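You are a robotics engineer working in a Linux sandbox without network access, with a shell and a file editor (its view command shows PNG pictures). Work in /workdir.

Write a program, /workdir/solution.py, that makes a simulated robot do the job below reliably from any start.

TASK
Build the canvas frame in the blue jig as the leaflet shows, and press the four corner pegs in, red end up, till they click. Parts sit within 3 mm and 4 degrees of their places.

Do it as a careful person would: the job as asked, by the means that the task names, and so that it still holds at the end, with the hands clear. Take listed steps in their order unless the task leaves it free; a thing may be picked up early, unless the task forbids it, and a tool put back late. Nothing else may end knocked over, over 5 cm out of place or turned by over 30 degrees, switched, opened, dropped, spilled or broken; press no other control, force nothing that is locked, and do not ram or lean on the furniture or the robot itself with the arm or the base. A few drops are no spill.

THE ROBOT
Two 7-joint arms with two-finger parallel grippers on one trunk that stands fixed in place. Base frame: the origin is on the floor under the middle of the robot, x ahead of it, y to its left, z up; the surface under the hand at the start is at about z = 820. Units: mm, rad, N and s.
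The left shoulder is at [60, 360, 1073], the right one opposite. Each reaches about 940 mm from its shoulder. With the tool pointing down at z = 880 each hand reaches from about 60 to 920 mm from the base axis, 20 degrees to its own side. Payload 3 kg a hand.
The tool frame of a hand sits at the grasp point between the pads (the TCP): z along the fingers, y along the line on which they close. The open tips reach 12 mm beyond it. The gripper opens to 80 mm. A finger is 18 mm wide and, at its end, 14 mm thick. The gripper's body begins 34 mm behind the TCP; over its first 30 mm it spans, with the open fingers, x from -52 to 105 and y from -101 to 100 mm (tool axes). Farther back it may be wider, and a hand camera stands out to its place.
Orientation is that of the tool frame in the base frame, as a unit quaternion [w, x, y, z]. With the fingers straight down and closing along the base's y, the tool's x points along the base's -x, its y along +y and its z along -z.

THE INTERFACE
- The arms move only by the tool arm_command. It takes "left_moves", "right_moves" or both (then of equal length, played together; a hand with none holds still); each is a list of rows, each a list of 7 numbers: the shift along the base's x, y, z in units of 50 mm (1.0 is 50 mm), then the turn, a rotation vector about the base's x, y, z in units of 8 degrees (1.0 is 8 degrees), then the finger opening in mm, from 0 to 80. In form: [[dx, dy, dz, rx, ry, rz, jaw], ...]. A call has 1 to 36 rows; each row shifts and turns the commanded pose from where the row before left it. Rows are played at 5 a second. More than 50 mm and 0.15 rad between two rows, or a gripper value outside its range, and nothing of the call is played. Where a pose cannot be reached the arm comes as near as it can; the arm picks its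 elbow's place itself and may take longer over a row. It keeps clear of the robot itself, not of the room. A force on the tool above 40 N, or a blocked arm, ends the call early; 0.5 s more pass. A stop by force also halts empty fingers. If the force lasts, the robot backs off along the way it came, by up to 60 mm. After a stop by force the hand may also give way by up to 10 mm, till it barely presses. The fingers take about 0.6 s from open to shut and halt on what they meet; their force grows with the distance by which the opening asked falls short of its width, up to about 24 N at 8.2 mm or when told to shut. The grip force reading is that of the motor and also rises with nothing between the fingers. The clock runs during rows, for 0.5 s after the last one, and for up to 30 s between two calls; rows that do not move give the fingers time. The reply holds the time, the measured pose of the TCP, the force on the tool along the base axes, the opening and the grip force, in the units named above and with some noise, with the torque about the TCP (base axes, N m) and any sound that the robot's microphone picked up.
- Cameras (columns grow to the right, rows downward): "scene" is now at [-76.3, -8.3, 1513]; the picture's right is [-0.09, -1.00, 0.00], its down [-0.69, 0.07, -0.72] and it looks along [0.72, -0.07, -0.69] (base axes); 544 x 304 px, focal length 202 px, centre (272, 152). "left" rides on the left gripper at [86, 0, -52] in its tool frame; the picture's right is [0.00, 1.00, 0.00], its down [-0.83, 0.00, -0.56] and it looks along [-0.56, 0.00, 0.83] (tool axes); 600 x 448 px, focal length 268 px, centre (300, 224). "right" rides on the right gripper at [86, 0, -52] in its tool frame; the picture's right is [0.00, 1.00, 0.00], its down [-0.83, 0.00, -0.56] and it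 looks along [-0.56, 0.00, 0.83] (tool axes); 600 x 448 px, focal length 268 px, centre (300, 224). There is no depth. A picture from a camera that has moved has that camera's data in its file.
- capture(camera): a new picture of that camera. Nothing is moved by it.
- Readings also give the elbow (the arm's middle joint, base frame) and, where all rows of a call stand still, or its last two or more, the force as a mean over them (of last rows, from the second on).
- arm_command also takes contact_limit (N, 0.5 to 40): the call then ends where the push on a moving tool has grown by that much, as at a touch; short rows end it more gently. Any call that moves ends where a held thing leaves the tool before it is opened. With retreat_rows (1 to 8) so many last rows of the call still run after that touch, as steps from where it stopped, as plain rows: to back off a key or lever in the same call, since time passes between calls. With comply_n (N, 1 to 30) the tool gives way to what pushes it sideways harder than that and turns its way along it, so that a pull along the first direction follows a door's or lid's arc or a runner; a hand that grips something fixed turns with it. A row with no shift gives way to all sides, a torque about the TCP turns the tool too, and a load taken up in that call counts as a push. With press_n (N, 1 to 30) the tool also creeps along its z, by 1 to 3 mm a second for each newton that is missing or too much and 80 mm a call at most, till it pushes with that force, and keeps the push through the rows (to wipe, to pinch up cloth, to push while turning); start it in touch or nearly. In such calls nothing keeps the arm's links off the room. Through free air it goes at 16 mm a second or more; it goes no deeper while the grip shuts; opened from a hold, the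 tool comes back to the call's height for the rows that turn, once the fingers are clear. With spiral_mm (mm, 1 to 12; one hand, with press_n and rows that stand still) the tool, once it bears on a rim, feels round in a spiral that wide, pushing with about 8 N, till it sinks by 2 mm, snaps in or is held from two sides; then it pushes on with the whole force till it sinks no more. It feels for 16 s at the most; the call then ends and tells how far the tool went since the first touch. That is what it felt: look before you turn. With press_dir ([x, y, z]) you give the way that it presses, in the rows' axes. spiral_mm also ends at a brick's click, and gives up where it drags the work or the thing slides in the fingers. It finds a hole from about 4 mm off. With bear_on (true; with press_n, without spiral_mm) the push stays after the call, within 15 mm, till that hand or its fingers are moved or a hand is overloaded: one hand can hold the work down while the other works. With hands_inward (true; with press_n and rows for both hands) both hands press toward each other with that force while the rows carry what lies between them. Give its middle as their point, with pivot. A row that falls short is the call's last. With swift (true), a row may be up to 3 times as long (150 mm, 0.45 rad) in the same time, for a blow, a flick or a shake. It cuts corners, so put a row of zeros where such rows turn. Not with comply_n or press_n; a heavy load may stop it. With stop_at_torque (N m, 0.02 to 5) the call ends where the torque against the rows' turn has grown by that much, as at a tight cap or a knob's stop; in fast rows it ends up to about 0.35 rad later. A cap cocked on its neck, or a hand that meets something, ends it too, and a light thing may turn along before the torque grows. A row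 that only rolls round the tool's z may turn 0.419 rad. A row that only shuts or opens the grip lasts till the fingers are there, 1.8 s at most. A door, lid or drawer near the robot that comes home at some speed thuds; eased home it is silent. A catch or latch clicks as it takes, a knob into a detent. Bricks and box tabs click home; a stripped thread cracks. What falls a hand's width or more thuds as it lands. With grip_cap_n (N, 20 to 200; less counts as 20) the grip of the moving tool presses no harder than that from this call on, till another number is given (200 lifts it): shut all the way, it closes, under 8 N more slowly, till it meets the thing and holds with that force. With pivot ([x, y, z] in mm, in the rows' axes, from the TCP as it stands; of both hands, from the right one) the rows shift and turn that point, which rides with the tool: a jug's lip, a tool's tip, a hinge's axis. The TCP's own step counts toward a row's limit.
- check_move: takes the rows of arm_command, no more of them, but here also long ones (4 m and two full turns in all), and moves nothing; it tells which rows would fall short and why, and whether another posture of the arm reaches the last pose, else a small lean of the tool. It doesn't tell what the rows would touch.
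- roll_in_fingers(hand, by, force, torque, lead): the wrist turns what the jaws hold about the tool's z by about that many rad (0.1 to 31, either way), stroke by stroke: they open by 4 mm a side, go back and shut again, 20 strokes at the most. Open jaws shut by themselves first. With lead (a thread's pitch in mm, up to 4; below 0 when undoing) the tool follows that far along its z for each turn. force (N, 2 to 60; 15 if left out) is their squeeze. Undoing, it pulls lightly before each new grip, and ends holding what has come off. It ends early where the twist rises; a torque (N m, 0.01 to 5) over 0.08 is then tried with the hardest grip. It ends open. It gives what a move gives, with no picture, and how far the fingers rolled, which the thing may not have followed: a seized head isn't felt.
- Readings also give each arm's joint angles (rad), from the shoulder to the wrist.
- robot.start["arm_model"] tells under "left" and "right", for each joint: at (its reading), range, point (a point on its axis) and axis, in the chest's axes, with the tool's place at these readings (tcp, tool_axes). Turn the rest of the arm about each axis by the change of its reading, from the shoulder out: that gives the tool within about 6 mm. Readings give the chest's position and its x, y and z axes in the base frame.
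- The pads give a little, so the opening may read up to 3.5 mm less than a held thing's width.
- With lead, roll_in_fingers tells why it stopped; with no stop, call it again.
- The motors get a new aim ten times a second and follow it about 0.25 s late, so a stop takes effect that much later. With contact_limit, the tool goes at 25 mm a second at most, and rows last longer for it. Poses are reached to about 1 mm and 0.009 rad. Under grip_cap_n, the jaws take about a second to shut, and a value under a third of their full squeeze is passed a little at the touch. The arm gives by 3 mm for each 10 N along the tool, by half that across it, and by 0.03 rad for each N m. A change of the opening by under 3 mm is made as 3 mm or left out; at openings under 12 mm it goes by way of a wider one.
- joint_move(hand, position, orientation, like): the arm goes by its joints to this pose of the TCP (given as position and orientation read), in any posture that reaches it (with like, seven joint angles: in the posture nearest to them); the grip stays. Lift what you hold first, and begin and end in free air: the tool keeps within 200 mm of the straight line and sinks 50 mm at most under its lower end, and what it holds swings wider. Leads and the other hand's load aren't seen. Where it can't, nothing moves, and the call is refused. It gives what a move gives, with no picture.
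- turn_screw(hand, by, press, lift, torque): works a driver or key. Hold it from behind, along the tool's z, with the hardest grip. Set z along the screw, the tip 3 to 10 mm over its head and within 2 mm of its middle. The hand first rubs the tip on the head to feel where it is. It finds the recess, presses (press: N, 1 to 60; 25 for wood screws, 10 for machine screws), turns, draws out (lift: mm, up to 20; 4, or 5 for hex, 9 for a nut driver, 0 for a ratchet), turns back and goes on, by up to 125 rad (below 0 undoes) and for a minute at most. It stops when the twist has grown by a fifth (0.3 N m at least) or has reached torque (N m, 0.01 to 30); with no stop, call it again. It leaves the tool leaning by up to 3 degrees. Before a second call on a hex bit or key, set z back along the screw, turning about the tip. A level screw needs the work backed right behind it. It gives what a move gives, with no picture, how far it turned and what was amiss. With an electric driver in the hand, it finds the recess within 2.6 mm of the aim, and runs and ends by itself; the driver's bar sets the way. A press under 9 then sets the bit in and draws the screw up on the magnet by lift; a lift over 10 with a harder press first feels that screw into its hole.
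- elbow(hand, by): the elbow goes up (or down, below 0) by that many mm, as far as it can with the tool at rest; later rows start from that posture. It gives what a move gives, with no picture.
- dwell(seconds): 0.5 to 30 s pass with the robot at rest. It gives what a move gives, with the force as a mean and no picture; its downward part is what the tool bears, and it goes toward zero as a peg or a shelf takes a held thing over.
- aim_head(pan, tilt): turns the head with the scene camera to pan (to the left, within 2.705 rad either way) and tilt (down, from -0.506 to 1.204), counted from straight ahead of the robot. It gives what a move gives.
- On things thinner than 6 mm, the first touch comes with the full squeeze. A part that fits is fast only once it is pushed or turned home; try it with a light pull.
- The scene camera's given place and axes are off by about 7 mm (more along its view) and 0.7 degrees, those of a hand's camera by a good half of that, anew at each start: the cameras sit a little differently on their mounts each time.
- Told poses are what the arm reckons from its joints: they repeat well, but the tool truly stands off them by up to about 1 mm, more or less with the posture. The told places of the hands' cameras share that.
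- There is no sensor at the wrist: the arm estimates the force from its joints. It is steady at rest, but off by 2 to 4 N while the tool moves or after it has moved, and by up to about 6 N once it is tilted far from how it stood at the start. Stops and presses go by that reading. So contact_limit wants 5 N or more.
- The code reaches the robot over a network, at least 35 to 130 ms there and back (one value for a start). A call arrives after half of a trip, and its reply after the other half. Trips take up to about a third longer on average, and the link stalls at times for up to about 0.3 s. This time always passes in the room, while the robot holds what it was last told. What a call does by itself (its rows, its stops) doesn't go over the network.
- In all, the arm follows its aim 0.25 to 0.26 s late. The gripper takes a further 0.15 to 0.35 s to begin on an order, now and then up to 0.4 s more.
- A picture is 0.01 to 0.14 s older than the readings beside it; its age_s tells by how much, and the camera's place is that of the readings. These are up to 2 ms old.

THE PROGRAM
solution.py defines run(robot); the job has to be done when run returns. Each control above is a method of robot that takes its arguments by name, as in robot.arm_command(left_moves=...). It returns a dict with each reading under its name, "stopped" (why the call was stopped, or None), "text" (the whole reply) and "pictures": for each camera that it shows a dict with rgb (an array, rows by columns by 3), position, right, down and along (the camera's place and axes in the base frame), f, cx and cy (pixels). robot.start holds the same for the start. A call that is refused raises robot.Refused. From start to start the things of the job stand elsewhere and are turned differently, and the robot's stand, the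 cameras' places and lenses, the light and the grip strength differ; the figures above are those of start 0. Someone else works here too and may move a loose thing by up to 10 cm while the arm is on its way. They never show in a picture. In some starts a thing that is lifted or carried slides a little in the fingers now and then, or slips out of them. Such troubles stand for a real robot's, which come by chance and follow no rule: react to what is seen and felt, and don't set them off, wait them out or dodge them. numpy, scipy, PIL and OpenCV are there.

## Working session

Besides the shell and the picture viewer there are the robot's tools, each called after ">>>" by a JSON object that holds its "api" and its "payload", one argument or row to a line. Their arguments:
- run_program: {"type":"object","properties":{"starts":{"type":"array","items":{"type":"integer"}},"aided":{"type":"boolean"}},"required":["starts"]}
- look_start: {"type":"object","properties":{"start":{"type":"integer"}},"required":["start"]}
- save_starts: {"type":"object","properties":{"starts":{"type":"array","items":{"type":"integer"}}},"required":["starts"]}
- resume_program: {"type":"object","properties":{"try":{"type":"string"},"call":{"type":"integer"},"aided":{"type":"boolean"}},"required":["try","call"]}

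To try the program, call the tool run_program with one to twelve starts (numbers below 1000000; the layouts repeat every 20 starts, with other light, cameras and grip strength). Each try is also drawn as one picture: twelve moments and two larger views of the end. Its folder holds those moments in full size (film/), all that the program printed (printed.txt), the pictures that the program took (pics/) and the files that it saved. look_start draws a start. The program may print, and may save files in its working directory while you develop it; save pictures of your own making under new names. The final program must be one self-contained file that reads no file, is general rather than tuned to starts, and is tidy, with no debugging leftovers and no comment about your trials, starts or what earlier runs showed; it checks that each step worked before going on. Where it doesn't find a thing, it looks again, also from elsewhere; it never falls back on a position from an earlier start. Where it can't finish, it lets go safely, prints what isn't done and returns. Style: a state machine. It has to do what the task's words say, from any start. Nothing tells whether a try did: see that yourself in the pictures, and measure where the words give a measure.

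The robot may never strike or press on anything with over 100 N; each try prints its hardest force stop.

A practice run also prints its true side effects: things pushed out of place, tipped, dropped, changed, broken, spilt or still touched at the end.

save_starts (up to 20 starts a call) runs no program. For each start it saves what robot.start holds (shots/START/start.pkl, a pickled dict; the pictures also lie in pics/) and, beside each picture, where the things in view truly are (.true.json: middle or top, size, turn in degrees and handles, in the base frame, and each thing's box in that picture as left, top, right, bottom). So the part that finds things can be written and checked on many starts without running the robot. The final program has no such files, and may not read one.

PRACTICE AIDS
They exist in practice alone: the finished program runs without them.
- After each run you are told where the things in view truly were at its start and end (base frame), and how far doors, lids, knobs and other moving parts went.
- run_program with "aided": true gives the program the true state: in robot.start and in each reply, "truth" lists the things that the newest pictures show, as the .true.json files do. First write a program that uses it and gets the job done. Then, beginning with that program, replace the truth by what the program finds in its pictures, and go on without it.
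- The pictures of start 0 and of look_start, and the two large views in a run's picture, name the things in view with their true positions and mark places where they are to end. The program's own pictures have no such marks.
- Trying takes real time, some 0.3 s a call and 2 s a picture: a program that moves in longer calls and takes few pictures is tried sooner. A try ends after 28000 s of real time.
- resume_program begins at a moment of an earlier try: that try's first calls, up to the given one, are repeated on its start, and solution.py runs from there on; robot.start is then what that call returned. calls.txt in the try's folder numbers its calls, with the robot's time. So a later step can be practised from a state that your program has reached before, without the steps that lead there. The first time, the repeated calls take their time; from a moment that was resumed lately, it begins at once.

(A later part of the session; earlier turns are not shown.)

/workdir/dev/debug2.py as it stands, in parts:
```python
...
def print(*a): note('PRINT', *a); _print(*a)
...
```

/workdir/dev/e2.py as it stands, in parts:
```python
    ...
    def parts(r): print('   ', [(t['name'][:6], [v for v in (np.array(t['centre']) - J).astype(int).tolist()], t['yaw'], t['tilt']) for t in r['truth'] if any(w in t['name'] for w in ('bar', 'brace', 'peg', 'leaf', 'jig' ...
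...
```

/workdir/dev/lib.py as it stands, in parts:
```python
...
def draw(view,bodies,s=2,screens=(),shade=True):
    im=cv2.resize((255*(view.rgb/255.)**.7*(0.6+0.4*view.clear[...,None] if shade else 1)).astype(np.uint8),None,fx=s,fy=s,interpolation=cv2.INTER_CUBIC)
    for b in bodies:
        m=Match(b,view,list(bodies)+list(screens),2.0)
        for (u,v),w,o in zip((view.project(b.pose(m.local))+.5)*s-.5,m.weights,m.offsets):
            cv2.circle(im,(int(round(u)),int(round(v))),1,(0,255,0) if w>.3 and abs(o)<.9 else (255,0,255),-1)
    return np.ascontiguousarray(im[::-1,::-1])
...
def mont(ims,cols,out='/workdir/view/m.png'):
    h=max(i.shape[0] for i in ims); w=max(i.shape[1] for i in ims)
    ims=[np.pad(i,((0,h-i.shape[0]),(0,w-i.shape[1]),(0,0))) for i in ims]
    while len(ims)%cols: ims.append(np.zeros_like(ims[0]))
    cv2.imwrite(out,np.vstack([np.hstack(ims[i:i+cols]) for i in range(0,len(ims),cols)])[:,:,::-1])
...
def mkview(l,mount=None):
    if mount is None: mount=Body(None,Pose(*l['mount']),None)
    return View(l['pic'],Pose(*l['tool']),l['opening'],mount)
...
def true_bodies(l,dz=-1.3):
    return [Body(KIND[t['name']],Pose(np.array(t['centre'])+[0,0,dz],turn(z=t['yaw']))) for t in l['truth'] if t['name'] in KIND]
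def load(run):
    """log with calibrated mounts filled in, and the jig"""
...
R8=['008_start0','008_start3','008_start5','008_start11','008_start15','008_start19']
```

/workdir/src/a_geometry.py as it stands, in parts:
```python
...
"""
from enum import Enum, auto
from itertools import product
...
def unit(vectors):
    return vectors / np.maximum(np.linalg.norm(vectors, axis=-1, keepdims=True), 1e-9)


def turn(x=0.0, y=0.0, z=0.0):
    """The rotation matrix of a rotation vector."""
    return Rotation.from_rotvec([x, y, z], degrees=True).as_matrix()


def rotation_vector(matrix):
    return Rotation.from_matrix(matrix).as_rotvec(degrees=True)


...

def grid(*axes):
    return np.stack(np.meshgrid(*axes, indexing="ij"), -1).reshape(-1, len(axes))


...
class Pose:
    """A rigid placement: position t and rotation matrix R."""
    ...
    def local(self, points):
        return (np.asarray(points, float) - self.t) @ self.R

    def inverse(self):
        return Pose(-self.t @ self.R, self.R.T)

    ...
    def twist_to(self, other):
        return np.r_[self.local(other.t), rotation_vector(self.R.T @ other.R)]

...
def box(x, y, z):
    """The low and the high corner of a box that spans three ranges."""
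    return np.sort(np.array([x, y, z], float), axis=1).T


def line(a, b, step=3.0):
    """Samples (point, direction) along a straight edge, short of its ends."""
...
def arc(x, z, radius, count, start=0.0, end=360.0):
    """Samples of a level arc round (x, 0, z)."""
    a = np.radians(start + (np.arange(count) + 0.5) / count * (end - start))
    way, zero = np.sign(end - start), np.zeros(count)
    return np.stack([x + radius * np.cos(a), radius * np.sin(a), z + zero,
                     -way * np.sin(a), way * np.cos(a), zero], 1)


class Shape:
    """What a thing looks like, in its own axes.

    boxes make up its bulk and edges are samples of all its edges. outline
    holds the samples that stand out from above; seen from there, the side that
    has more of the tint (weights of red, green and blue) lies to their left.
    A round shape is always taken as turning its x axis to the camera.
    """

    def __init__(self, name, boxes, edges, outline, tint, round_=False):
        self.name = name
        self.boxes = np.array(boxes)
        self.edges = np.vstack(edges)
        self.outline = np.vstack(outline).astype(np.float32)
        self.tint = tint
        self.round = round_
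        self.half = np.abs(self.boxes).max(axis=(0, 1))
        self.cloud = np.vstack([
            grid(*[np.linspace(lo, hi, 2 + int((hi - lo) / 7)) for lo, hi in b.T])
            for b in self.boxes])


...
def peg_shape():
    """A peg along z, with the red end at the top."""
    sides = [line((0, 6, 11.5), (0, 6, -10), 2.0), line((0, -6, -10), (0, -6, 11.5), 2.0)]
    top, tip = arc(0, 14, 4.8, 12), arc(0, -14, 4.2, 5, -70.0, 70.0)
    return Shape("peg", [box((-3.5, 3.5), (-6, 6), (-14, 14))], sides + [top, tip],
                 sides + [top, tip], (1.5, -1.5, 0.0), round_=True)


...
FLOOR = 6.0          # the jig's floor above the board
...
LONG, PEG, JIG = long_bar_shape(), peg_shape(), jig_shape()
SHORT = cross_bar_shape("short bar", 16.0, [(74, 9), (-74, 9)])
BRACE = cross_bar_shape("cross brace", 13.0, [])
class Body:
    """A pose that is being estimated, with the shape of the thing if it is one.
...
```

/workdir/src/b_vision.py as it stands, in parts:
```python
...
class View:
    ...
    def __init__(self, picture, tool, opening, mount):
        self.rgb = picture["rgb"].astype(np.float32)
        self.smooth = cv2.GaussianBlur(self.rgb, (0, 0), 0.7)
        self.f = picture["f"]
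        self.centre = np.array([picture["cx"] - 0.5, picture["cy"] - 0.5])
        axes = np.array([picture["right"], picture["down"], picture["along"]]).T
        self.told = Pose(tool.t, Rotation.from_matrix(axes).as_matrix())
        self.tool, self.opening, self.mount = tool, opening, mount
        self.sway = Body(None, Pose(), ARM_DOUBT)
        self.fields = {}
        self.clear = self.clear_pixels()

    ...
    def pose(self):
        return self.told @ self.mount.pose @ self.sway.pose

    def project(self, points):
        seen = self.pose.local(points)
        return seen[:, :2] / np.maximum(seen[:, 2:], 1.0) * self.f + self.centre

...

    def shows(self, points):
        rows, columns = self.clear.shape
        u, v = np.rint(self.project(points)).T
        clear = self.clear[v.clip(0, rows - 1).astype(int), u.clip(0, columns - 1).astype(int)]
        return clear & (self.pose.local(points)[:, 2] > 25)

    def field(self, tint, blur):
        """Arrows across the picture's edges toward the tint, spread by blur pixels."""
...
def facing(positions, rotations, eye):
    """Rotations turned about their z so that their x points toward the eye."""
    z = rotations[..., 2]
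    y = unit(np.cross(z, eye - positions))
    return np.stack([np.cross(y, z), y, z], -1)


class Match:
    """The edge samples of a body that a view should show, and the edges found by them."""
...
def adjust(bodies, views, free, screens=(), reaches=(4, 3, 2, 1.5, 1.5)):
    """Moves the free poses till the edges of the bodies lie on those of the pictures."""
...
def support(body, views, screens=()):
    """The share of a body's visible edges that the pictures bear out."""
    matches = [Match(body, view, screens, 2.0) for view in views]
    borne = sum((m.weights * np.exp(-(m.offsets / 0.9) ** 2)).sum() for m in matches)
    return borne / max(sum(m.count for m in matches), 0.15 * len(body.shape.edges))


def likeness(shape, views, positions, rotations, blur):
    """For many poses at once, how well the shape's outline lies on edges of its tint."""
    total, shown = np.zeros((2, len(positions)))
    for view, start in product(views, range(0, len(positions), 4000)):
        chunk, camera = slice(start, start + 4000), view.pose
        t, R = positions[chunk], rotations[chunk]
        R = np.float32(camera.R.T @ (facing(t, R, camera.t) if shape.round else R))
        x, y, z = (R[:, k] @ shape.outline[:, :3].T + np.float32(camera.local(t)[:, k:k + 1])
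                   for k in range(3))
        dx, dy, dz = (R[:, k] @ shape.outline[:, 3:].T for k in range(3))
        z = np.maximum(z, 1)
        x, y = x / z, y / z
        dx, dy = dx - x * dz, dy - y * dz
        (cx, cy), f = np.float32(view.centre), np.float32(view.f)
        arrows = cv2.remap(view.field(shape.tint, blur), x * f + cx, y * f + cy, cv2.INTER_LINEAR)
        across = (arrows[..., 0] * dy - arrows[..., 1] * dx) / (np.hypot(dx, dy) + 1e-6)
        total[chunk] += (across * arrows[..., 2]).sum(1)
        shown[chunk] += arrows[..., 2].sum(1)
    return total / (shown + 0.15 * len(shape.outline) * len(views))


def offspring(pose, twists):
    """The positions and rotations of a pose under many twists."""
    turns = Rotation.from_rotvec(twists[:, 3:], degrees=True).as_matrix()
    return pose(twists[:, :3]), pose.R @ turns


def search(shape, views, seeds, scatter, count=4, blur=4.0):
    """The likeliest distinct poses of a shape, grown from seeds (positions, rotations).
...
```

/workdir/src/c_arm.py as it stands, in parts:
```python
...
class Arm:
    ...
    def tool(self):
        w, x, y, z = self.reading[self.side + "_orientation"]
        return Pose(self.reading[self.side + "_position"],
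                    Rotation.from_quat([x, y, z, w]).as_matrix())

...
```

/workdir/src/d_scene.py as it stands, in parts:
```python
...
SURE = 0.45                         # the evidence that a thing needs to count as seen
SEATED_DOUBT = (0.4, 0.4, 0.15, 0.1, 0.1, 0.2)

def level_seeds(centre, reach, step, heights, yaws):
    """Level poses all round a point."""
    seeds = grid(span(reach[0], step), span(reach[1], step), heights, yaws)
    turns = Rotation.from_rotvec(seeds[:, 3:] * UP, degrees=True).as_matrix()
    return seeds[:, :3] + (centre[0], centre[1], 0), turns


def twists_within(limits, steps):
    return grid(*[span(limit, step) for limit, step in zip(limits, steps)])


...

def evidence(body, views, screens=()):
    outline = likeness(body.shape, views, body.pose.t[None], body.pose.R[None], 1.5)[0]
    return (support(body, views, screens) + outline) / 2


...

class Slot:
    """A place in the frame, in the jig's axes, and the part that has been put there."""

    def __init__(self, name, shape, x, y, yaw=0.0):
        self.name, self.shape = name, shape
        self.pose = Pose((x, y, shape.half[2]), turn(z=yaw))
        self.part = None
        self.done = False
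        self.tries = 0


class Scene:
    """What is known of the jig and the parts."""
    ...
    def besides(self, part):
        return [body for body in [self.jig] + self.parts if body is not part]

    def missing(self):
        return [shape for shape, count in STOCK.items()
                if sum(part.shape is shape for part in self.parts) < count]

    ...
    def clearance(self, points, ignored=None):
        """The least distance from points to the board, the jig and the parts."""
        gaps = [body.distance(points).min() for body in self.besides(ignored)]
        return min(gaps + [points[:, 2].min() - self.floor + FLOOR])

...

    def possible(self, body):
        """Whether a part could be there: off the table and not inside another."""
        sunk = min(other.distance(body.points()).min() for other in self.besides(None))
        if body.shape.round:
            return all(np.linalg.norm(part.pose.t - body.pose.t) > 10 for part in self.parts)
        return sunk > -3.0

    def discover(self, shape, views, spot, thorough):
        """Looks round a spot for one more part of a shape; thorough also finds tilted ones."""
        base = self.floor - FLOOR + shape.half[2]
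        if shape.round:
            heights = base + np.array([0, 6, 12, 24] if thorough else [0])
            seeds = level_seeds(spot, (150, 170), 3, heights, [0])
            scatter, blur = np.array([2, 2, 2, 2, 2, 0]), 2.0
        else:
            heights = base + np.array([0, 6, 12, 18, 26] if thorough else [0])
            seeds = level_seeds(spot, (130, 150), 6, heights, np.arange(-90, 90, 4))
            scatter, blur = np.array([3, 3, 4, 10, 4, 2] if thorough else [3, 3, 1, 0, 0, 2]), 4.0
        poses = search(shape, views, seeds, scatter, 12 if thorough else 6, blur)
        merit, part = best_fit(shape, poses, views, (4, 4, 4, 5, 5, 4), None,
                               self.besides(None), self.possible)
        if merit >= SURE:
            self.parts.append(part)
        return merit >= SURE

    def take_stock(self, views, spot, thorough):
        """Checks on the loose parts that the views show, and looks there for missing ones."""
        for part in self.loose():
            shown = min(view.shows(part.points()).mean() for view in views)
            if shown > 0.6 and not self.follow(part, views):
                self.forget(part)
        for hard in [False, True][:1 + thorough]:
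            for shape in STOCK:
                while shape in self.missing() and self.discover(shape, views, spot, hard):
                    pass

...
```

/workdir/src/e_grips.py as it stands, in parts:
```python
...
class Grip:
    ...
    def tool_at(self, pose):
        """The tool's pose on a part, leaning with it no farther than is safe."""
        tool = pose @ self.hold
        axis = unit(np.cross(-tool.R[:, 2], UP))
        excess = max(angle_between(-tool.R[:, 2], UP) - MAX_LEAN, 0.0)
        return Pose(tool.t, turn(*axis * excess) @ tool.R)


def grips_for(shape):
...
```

View /workdir/view/m.png

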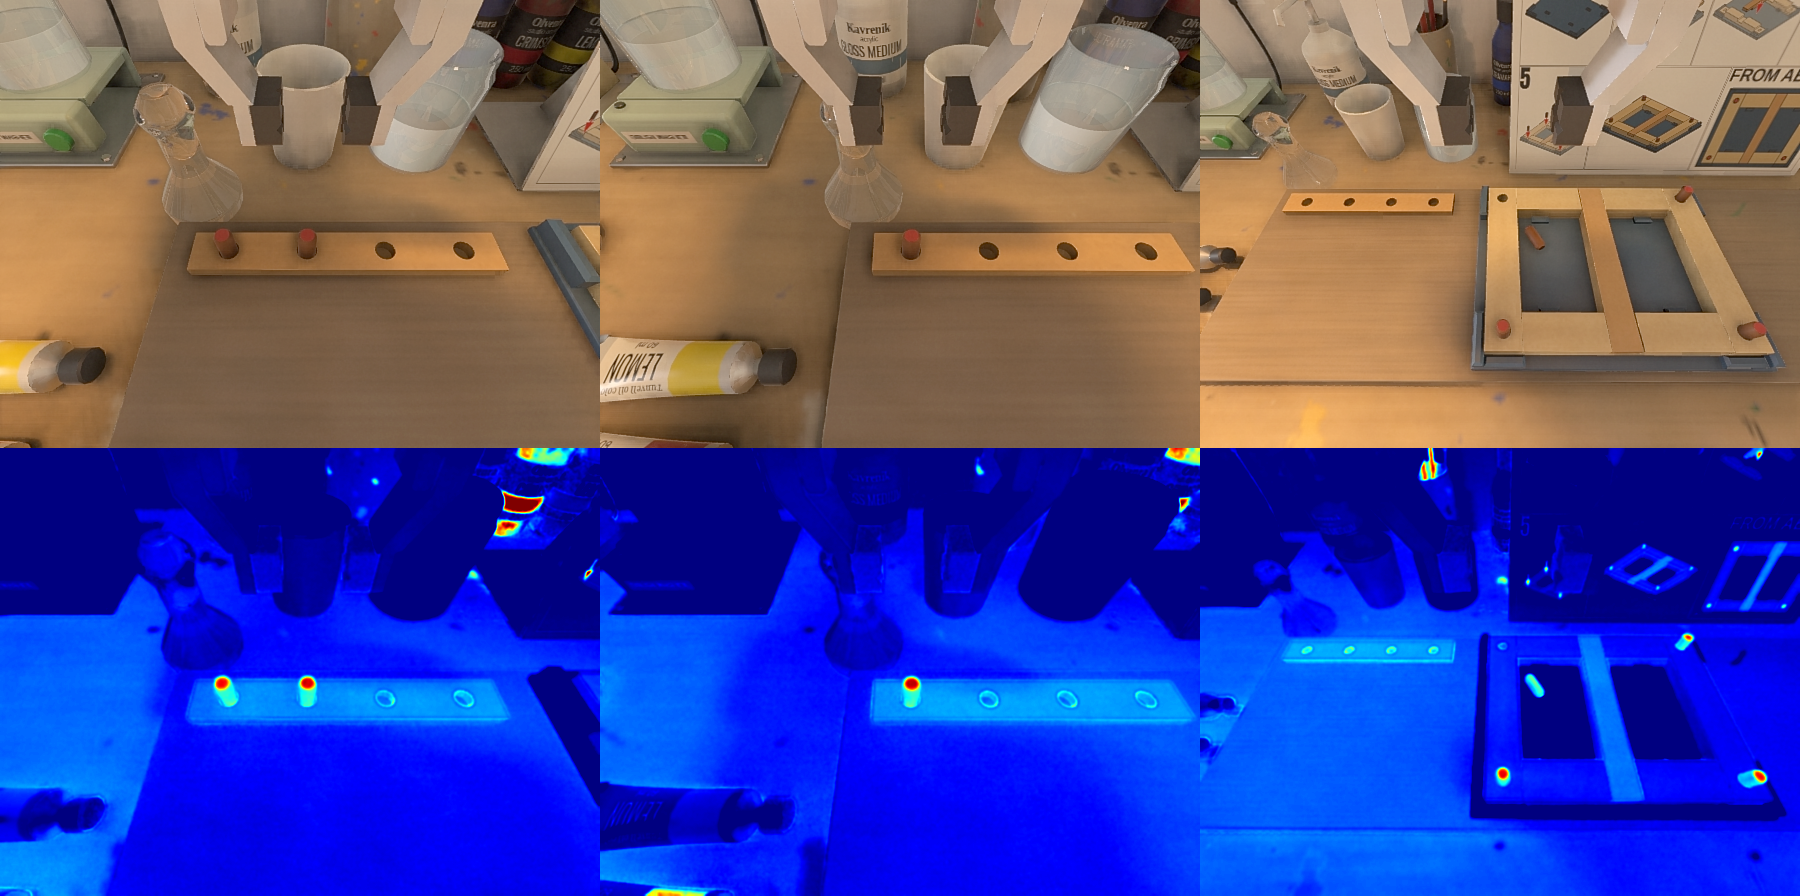

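```bash
cd /workdir; cat > dev/h1.py <<'E'
exec(open('/workdir/dev/lib.py').read())
L,jig=load('009_start4')
ims=[]
for i,shape in [(18,LONG),(19,LONG),(20,LONG),(24,LONG),(25,LONG),(27,LONG),(96,BRACE),(99,BRACE),(104,SHORT)]:
    v=mkview(L[i]); tool=v.tool
    b=min([b for b in true_bodies(L[i]) if b.shape is shape],key=lambda b:np.linalg.norm(b.pose.t-tool.t))
    g=min(grips_for(shape),key=lambda g:np.abs(g.tool_at(b.pose).twist_to(tool)).sum())
    held=g.hold.inverse(); axes=np.abs(held.R.T)
    doubt=np.r_[axes@(2,.7,3),axes@(1.5,3,1.)]
    res=[]; t0=time.time()
    t,R=offspring(tool,twists_within((6,0,6,0,4,0),(3,1,3,1,4,1)))
    for tt,RR in zip(t,R):
        body=Body(shape,tool@held,doubt); body.pose=Pose(tt,RR)@held
        adjust([body],[v],[body],reaches=(5,3,2,1.5))
        h=tool.inverse()@body.pose
        res.append((support(body,[v]),(h@g.hold).t,rotation_vector(h.R@g.hold.R),body))
    res.sort(key=lambda r:-r[0]); print(i,shape.name,'true',(tool.inverse()@b.pose@g.hold).t,f'{time.time()-t0:.1f}s')
    shown=[]
    for r in res:
        if all(np.abs(np.r_[r[1]-s[1],r[2]-s[2]]).max()>1 for s in shown):
            shown.append(r); print(f'    {r[0]:.2f}',r[1],r[2],sum(np.abs(np.r_[r[1]-s[1],r[2]-s[2]]).max()<=1 for s in res))
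            if len(shown)==3: break
    ims.append(draw(v,[res[0][3]],1))
mont(ims,3)
E
python3 dev/h1.py
```

```text
18 long bar true [-0.5   0.35  0.4 ] 0.9s
    0.88 [-0.26  0.38  0.35] [0.13 0.63 0.36] 24
    0.76 [-0.83 -1.23  0.87] [0.01 0.4  0.22] 8
    0.74 [-1.35 -1.11  1.68] [ 0.01 -1.21  0.22] 1
19 long bar true [-0.3   0.15 -0.5 ] 0.8s
    0.88 [-0.35  0.25  0.38] [0.01 1.04 0.22] 16
    0.77 [-1.08 -0.7   1.36] [ 0.03 -0.7   0.17] 8
    0.72 [-0.95  1.42  1.25] [-0.05 -0.69  0.09] 1
20 long bar true [-0.8  -0.25  0.1 ] 0.8s
    0.83 [-0.3   0.25  0.32] [-0.02  1.21  0.18] 11
    0.78 [-1.05 -0.75  1.32] [ 0.01 -0.49  0.15] 11
    0.64 [ 1.1  0.8 -1. ] [ 1.22 -0.49  1.27] 1
24 long bar true [-0.01 -0.25  0.6 ] 0.8s
    0.86 [ 0.02 -0.19  0.81] [ 0.13 -0.43  0.1 ] 14
    0.84 [-0.73  0.86  1.42] [ 0.34 -0.72  0.35] 9
    0.75 [-0.4   2.2   1.14] [ 0.13 -0.61  0.11] 2
25 long bar true [ 0.1  -0.05  0.8 ] 0.9s
    0.86 [-0.16 -0.05  0.95] [ 0.2  -0.52  0.18] 17
    0.79 [-0.98  1.    1.53] [ 0.43 -0.81  0.57] 10
    0.74 [-0.36 -1.97  1.11] [ 0.39 -0.52  0.41] 1
27 long bar true [-0.83  0.34  0.96] 0.9s
    0.87 [-0.38 -0.53  0.33] [-0.1   3.34  0.04] 11
    0.85 [-1.1   0.51  0.92] [0.07 3.01 0.25] 7
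    0.79 [-1.78  1.34  1.73] [0.01 1.56 0.24] 5
96 cross brace true [-0.4  -0.04  1.2 ] 0.6s
    0.73 [0.62 0.09 1.45] [0.04 0.33 0.05] 44
    0.63 [2.11 0.17 0.58] [ 0.09 -0.48 -0.03] 10
    0.60 [ 0.59 -0.72 -3.17] [-0.61 -3.12  0.58] 8
99 cross brace true [-0.59 -0.1   1.3 ] 0.5s
    0.76 [0.38 0.03 1.49] [-0.01  0.36  0.09] 39
    0.73 [2.16 0.18 0.77] [ 0.05 -0.29 -0.04] 7
    0.71 [ 0.93 -0.25  0.24] [-0.11  1.78 -0.27] 9
104 short bar true [-0.4 -0.2 -0.2] 0.6s
    0.79 [0.58 0.03 0.08] [0.09 0.1  0.35] 23
    0.66 [ 4.76  0.05 -0.03] [ 0.08 -0.17  0.34] 7
    0.59 [ 3.26  0.04 -0.09] [ 0.   -0.19  0.33] 16
```

View /workdir/view/m.png

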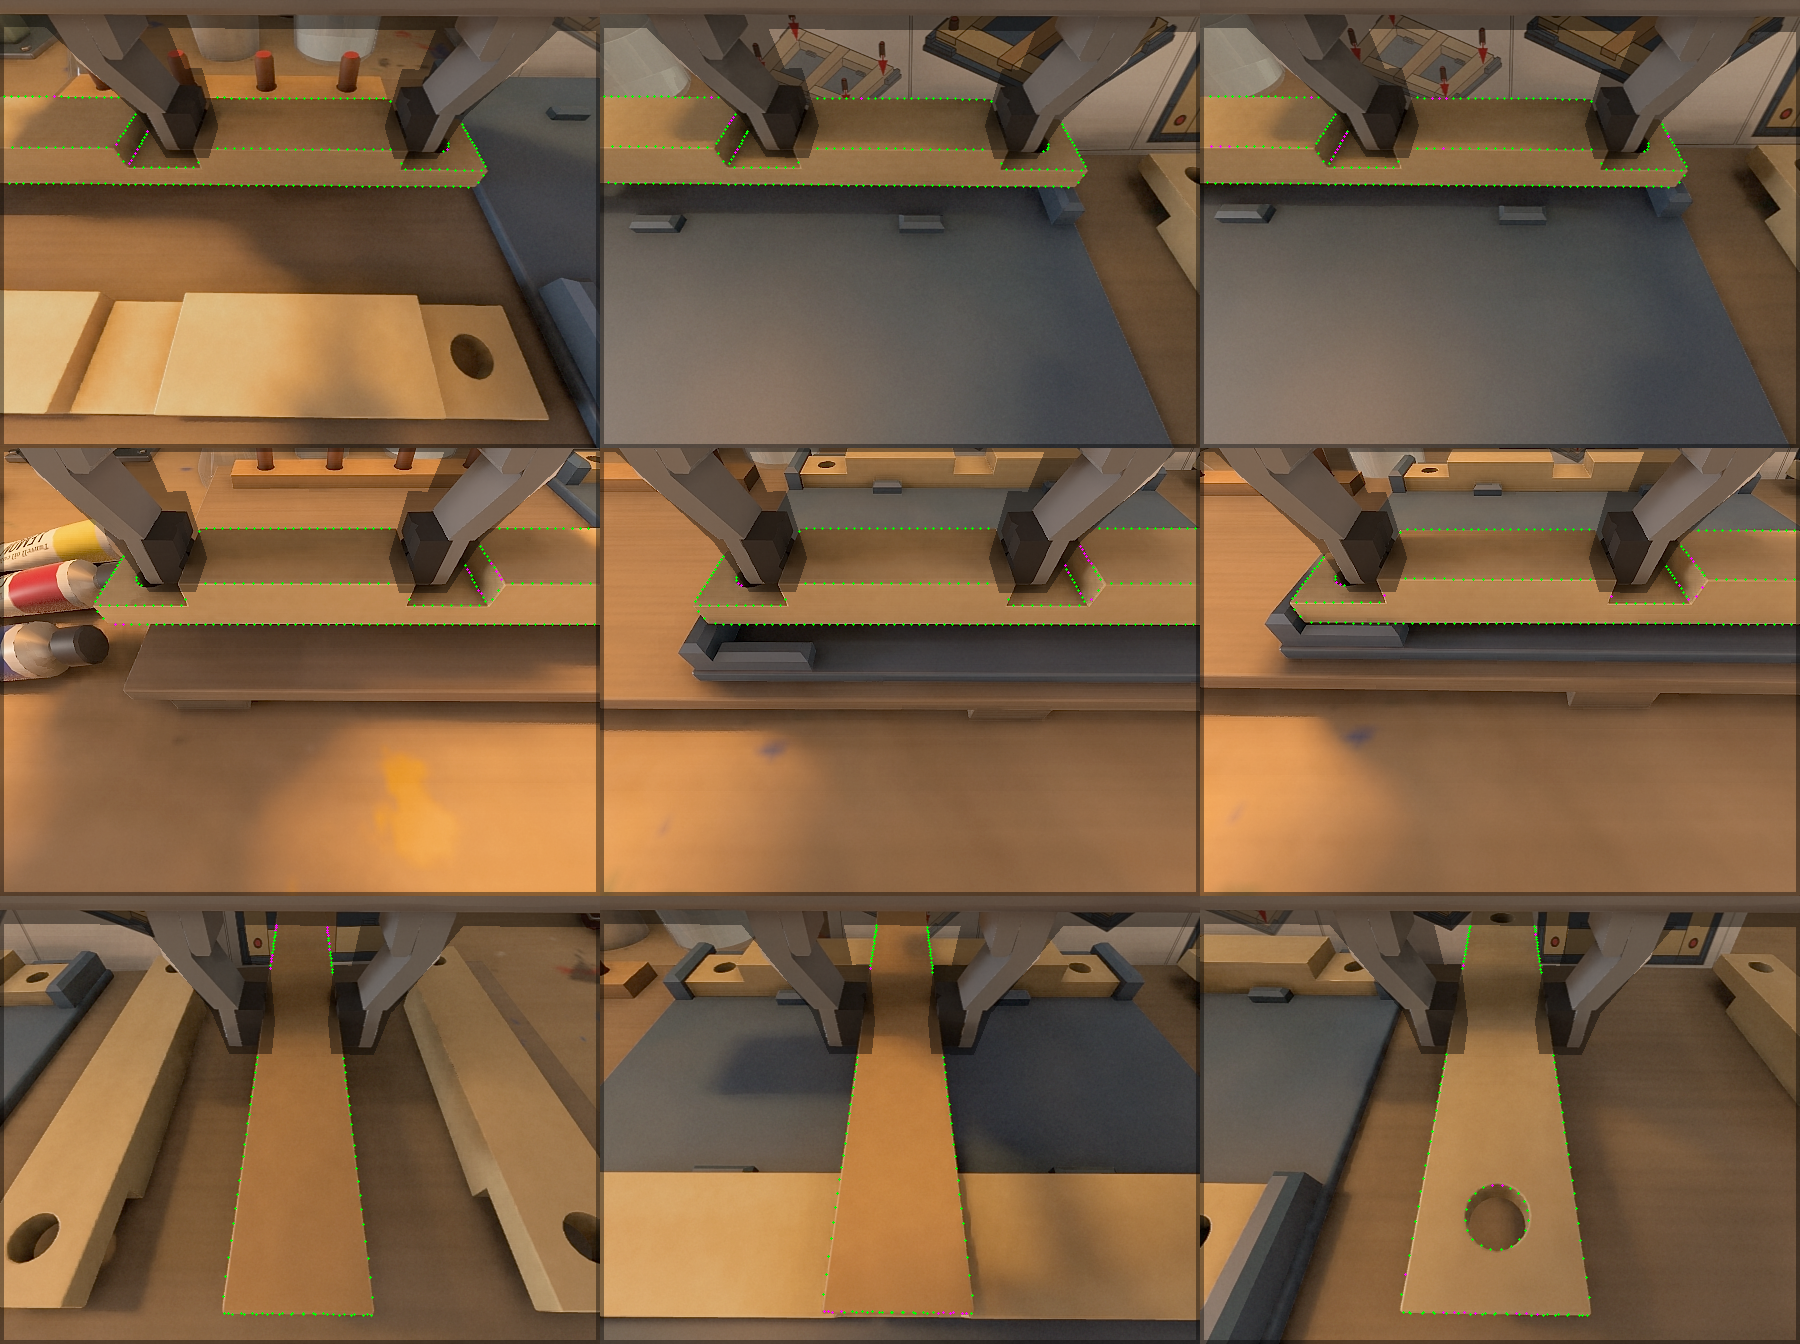

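```bash
cd /workdir; cp -r src src_v1; python3 - <<'E'
import re
p='/workdir/src/a_geometry.py'; s=open(p).read()
s=s.replace('''    boxes make up its bulk and edges are samples of all its edges. outline
    holds the samples that stand out from above; seen from there, the side that
    has more of the tint (weights of red, green and blue) lies to their left.
    A round shape is always taken as turning its x axis to the camera.
    """

    def __init__(self, name, boxes, edges, outline, tint, round_=False):
        self.name = name
        self.boxes = np.array(boxes)
        self.edges = np.vstack(edges)
        self.outline = np.vstack(outline).astype(np.float32)
        self.tint = tint
        self.round = round_
''','''    boxes make up its bulk and edges are samples of all its edges. outline
    holds the samples that stand out from above; seen from there, the side that
    has more of the tint (weights of red, green and blue) lies to their left.
    A shape without an outline is round: it always turns its x axis to the camera.
    """

    def __init__(self, name, boxes, edges, outline=None, tint=None):
        self.name = name
        self.boxes = np.array(boxes)
        self.edges = np.vstack(edges)
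        self.round = outline is None
        self.outline = None if self.round else np.vstack(outline).astype(np.float32)
        self.tint = tint
''')
s=s.replace('''    sides = [line((0, 6, 11.5), (0, 6, -10), 2.0), line((0, -6, -10), (0, -6, 11.5), 2.0)]
    top, tip = arc(0, 14, 4.8, 12), arc(0, -14, 4.2, 5, -70.0, 70.0)
    return Shape("peg", [box((-3.5, 3.5), (-6, 6), (-14, 14))], sides + [top, tip],
                 sides + [top, tip], (1.5, -1.5, 0.0), round_=True)
''','''    sides = [line((0, y, -10), (0, y, 11.5), 2.0) for y in (-6, 6)]
    bulk = [box((-3.5, 3.5), (-6, 6), (-14, 14)), box((-6, 6), (-3.5, 3.5), (-10, 10))]
    return Shape("peg", bulk, sides + [arc(0, 14, 4.8, 16), arc(0, -14, 4.2, 12)])
''')
s=s.replace('''def grid(*axes):''','''def ramp(values, low, high):
    """0 up to low, 1 from high on, and a straight line between."""
    return np.clip((values - low) / (high - low), 0, 1)


def grid(*axes):''')
open(p,'w').write(s)

p='/workdir/src/b_vision.py'; s=open(p).read()
s=s.replace('''        self.f = picture["f"]
''','''        red, green, _ = cv2.split(cv2.GaussianBlur(self.rgb, (0, 0), 1.0) + 5)
        self.redness = np.log(red / green)
        self.f = picture["f"]
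''')
s=s.replace('''    def shows(self, points):''','''    def without(self, bodies):
        """This view with the edges of known bodies blanked out."""
        blank = np.zeros(self.clear.shape, np.uint8)
        for body in bodies:
            points = body.pose(Match(body, self, bodies, 1.0).local)
            radii = (5.0 if body.shape.round else 2.0) * self.f / self.pose.local(points)[:, 2]
            for (u, v), radius in zip(np.rint(self.project(points)), radii):
                cv2.circle(blank, (int(u), int(v)), round(radius + 0.5), 1, -1)
        view = copy(self)
        view.clear, view.fields = self.clear & (blank == 0), {}
        return view

    def red_spots(self, count):
        """The directions in which the picture has its most striking red spots."""
        rise = cv2.GaussianBlur(self.redness, (0, 0), 3) - cv2.GaussianBlur(self.redness, (0, 0), 9)
        peaks = (rise == cv2.dilate(rise, np.ones((9, 9)))) & (self.redness > 0.5) & self.clear
        pixels = np.argwhere(peaks)[np.argsort(-rise[peaks])[:count], ::-1]
        return np.c_[(pixels - self.centre) / self.f, np.ones(len(pixels))] @ self.pose.R.T

    def shows(self, points):''')
i=s.index('def likeness('); j=s.index('def offspring(')
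s=s[:i]+'''def in_camera(view, t, R, points):
    """The x, y and z of points in a view's axes, one row for each of many poses."""
    t, R = np.float32(view.pose.local(t)), np.float32(view.pose.R.T @ R)
    return [R[:, k] @ np.float32(points).T + t[:, k:k + 1] for k in range(3)]


def sample(view, image, x, y, z):
    """An image's values where points in the view's axes appear."""
    scale = np.float32(view.f) / np.maximum(z, 1)
    cx, cy = np.float32(view.centre)
    return cv2.remap(image, x * scale + cx, y * scale + cy, cv2.INTER_LINEAR)


def outline_votes(shape, view, t, R, blur):
    """How much of an outline lies on edges of its tint, and how much of it is in view."""
    x, y, z = in_camera(view, t, R, shape.outline[:, :3])
    dx, dy, dz = in_camera(view, np.tile(view.pose.t, (len(t), 1)), R, shape.outline[:, 3:])
    dx, dy = dx * z - x * dz, dy * z - y * dz
    arrows = sample(view, view.field(shape.tint, blur), x, y, z)
    across = (arrows[..., 0] * dy - arrows[..., 1] * dx) / (np.hypot(dx, dy) + 1e-6)
    return (across * arrows[..., 2]).mean(1), arrows[..., 2].mean(1)


def peg_votes(view, t, R, blur):
    """The same for a peg: it is redder than what lies round it, and only its top is bright red."""
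    rim = np.array([(0, 6 * s, z, 0, s, 0) for s in (1, -1) for z in (-8, -3, 2, 6, 10)]
                   + [(-4 * s, y, 14 * s, -0.7 * s, 0, 0.7 * s) for s in (1, -1) for y in (-2, 2)])
    margin = (0.5 + 0.4 * blur) * rim[:, 3:]
    face = [(0, y, 14) for y in (-2.5, 0, 2.5)]
    R = facing(t, R, view.pose.t)
    frontal = (R[..., 2] * unit(view.pose.t - t)).sum(1)
    R = R * np.where(frontal[:, None] > 0, (1, 1, 1), (1, -1, -1))[:, None]
    image = np.dstack([view.redness, np.float32(view.clear)])
    inner, outer, end = (sample(view, image, *in_camera(view, t, R, points))
                         for points in (rim[:, :3] - margin, rim[:, :3] + margin, face))
    shown = inner[..., 1] * outer[..., 1]
    contrast = np.tanh((inner - outer)[..., 0] / 0.12) * ramp(inner[..., 0], 0.42, 0.56)
    red = ramp(end[..., 0], 0.8, 1.1).mean(1)
    weight = 0.8 * np.clip(2.5 * frontal, -1, 1) * end[..., 1].mean(1)
    return (contrast * shown).mean(1) + weight * red, shown.mean(1) + np.maximum(weight, 0)


def likeness(shape, views, positions, rotations, blur):
    """For many poses at once, how well the pictures agree with the shape, from 0 to 1."""
    votes = np.zeros((2, len(positions)))
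    for view, start in product(views, range(0, len(positions), 4000)):
        chunk = slice(start, start + 4000)
        t, R = positions[chunk], rotations[chunk]
        votes[:, chunk] += (peg_votes(view, t, R, blur) if shape.round
                            else outline_votes(shape, view, t, R, blur))
    return votes[0] / (votes[1] + 0.15 * len(views))


'''+s[j:]
open(p,'w').write(s)
p='/workdir/src/a_geometry.py'; s=open(p).read()
s=s.replace('from enum import Enum, auto','from copy import copy\nfrom enum import Enum, auto')
open(p,'w').write(s)

p='/workdir/src/d_scene.py'; s=open(p).read()
i=s.index('def evidence('); j=s.index('class Slot')
s=s[:i]+'''def peg_seeds(view, heights, tilts):
    """Poses of pegs that would show as the red spots of a view."""
    rays, eye = view.red_spots(40), view.pose.t
    rays = rays[rays[:, 2] < -0.1]
    spots = (eye + rays[:, None] * ((heights - eye[2]) / rays[:, 2:])[..., None]).reshape(-1, 3)
    turns = [turn(z=yaw) @ turn(y=tilt) for tilt in tilts for yaw in range(0, 360, 20 if tilt else 360)]
    anchors = (13, 4, -5) if any(tilts) else (13,)
    positions = [spots - anchor * R[:, 2] for R in turns for anchor in anchors]
    return np.vstack(positions), np.repeat(turns, len(anchors) * len(spots), axis=0)


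def evidence(body, views, screens=()):
    """How well the pictures bear a body out, from 0 to 1."""
    if body.shape.round:
        return likeness(body.shape, views, body.pose.t[None], body.pose.R[None], 1.5)[0]
    return support(body, views, screens)


def best_fit(shape, poses, views, doubt, prior=None, screens=(), possible=lambda body: True):
    """Fits the shape from each of the poses; gives the best evidence and its body."""
    best = 0.0, None
    for pose in poses:
        body = Body(shape, prior or pose, doubt)
        body.pose = pose
        adjust([body], views, [body], screens, reaches=(4, 2.5, 1.5, 1.5))
        surprise = np.linalg.norm(body.prior.twist_to(body.pose) / body.doubt)
        merit = evidence(body, views, screens) - 0.01 * surprise
        if merit > best[0] and possible(body):
            best = merit, body
    return best


'''+s[j:]
i=s.index('    def possible('); j=s.index('    def take_stock(')
s=s[:i]+'''    def possible(self, body):
        """Whether a part could be there: on the table's near side, borne, and not in another."""
        points = body.points()
        if self.jig.pose.local(body.pose.t)[0] > BOARD[0] or points[:, 2].min() < self.floor - TABLE - 4:
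            return False
        if body.shape.round:
            alone = all(np.linalg.norm(part.pose.t - body.pose.t) > 10 for part in self.parts)
            return alone and self.clearance(points) < 12
        return -3.0 < self.clearance(points) < 3.5

    def seeds(self, shape, view, spot, thorough):
        """Poses from which to look for a part, how far off they may be, and the blur for that."""
        if shape.round:
            heights = self.floor + np.arange(-TABLE + 5, 55, 3)
            seeds = peg_seeds(view, heights, (90, 50) if thorough else (0,))
            return seeds, np.array([2, 2, 2, 10, 10, 0] if thorough else [2, 2, 2, 2, 2, 0]), 3.0
        heights = self.floor + 9 + np.array([-FLOOR, 0, 6, 12, 19] if thorough else [-FLOOR])
        seeds = level_seeds(spot, (130, 150), 5, heights, np.arange(-90, 90, 4))
        return seeds, np.array([3, 3, 4, 10, 4, 2] if thorough else [3, 3, 1, 0, 0, 2]), 4.0

    def discover(self, shape, views, spot, thorough):
        """Looks round a spot for one more part of a shape; thorough also finds tilted ones."""
        known = self.besides(None)
        views = [view.without(known) for view in views]
        seeds, scatter, blur = self.seeds(shape, views[-1], spot, thorough)
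        poses = search(shape, views, seeds, scatter, 20 if thorough else 10, blur)
        merit, part = best_fit(shape, poses, views, (4, 4, 4, 5, 5, 4), None, known, self.possible)
        if merit >= SURE:
            self.parts.append(part)
        return merit >= SURE

'''+s[j:]
s=s.replace("SEATED_DOUBT =","BOARD = (112.0, 400.0)              # its half sizes, round the jig\nTABLE = 32.0                        # the jig's floor above the table\nSEATED_DOUBT =")
open(p,'w').write(s)
E
cat > dev/d1.py <<'E'
exec(open('/workdir/dev/lib.py').read())
_bf=best_fit; NOW={}
def best_fit(*a,**k):
    r=_bf(*a,**k); NOW['r']=r; return r
def trial(name,L,jig,idx,spot,known=lambda b:False,modes=(False,True)):
    sc=Scene(); sc.jig=jig; views=[mkview(L[i]) for i in idx]; T=true_bodies(L[idx[-1]])
    sc.parts=[b for b in T if known(b)]
    out=[]; t0=time.time()
    for hard in modes:
        for shape in (LONG,SHORT,BRACE,PEG):
            while shape in sc.missing():
                ok=sc.discover(shape,views,jig.pose(spot),hard); m,b=NOW['r']
                if b is None: break
                d=min([np.linalg.norm(t.pose.t-b.pose.t) for t in T if t.shape is shape]+[99])
                out.append(f"{'H' if hard else ''}{shape.name[:2]}{m:.2f}"+(f"({d:.1f})" if d<4 else "X"+(str(jig.pose.local(b.pose.t).round().astype(int)) if m>.4 else '')))
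                if not ok: break
    print(name,idx,' '.join(out),f'{time.time()-t0:.0f}s',flush=True)
    return sc,views
if __name__=='__main__':
  for r in R8:
    L,jig=load(r)
    trial(r,L,jig,(12,13),(-15,265,0)); trial(r,L,jig,(28,29),(-15,-265,0))
  L,jig=load('009_start4')
  trial('009',L,jig,(7,8),(-15,-265,0)); trial('009',L,jig,(14,15),(-15,265,0))
E
python3 dev/d1.py
```

```text
008_start0 (12, 13) lo0.84(1.5) lo0.82(1.6) sh0.20X cr0.18X pe0.84(2.5) pe0.84(3.0) pe0.83(2.8) pe0.79(2.7) Hsh0.23X Hcr0.22X 16s
008_start0 (28, 29) lo0.52X[ -23 -340    5] lo0.45X[ -23 -190    4] sh0.25X cr0.20X pe0.41X[105 384 -21] Hsh0.20X Hcr0.85(1.9) Hpe0.65X[108 395 -22] Hpe0.63X[112 468 -26] Hpe0.49X[ 79 237  18] 18s
008_start3 (12, 13) lo0.83(1.0) lo0.81(0.9) sh0.19X cr0.12X pe0.80(2.9) pe0.78(3.8) pe0.76(3.0) pe0.71(0.4) Hsh0.17X Hcr0.18X 15s
008_start3 (28, 29) lo0.56X[ -22 -340    4] lo0.45X[ -22 -190    3] sh0.23X cr0.23X pe0.43X[ 97 294 -12] Hcr0.82(0.4) Hpe0.65X[107 447 -17] Hpe0.63X[ 99 300  -9] Hpe0.63X[105 262 -16] Hpe0.63X[104 378 -15] 19s
008_start5 (12, 13) lo0.83(1.2) lo0.82(1.1) sh0.21X cr0.19X pe0.80(2.3) pe0.79(2.9) pe0.79(3.8) pe0.75(1.5) Hsh0.25X Hcr0.27X 15s
008_start5 (28, 29) lo0.53X[ -22 -340    4] lo0.44X[  30 -190    4] sh0.93(0.6) sh0.26X cr0.86(0.8) Hlo0.12X Hsh0.08X Hpe0.19X 19s
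008_start11 (12, 13) lo0.90(0.6) lo0.85(0.8) sh0.26X cr0.25X pe0.83(3.7) pe0.84X[ 80 241  13] pe0.83(3.8) pe0.78(1.4) Hsh0.23X Hcr0.25X 17s
008_start11 (28, 29) lo0.50X[ -22 -339    4] lo0.42X[ -24 -189    3] sh0.90(0.9) sh0.25X cr0.85(1.4) pe0.42X[103 433 -11] Hlo0.07X Hsh0.10X Hpe0.49X[ 97 412  -1] Hpe0.25X 21s
008_start15 (12, 13) lo0.87(1.1) lo0.86(1.1) sh0.17X cr0.16X pe0.84(2.5) pe0.83(2.4) pe0.84(2.7) pe0.79(1.7) Hsh0.20X Hcr0.25X 16s
008_start15 (28, 29) lo0.51X[ -24 -340    5] lo0.43X[  29 -190    3] sh0.89(2.0) sh0.24X cr0.85(2.4) Hlo0.16X Hpe0.16X 21s
008_start19 (12, 13) lo0.89(1.0) lo0.84(1.1) sh0.37X cr0.23X pe0.87(3.8) pe0.87(4.0) pe0.87X[ 81 189  11] pe0.86(3.3) Hsh0.23X Hcr0.30X 17s
008_start19 (28, 29) lo0.53X[ -22 -340    3] lo0.45X[  -3 -190    4] sh0.92(1.4) sh0.26X cr0.21X Hlo0.18X Hsh0.14X Hcr0.21X 24s
009 (7, 8) lo0.54X[ -22 -340    4] lo0.44X[  -2 -190    3] sh0.91(0.7) sh0.20X cr0.22X Hlo0.24X Hsh0.19X Hcr0.19X 26s
009 (14, 15) lo0.90(0.6) lo0.87(0.4) sh0.20X cr0.15X pe0.82(2.6) pe0.85(2.6) pe0.82(2.4) pe0.75(1.1) Hsh0.21X Hcr0.18X 18s
```

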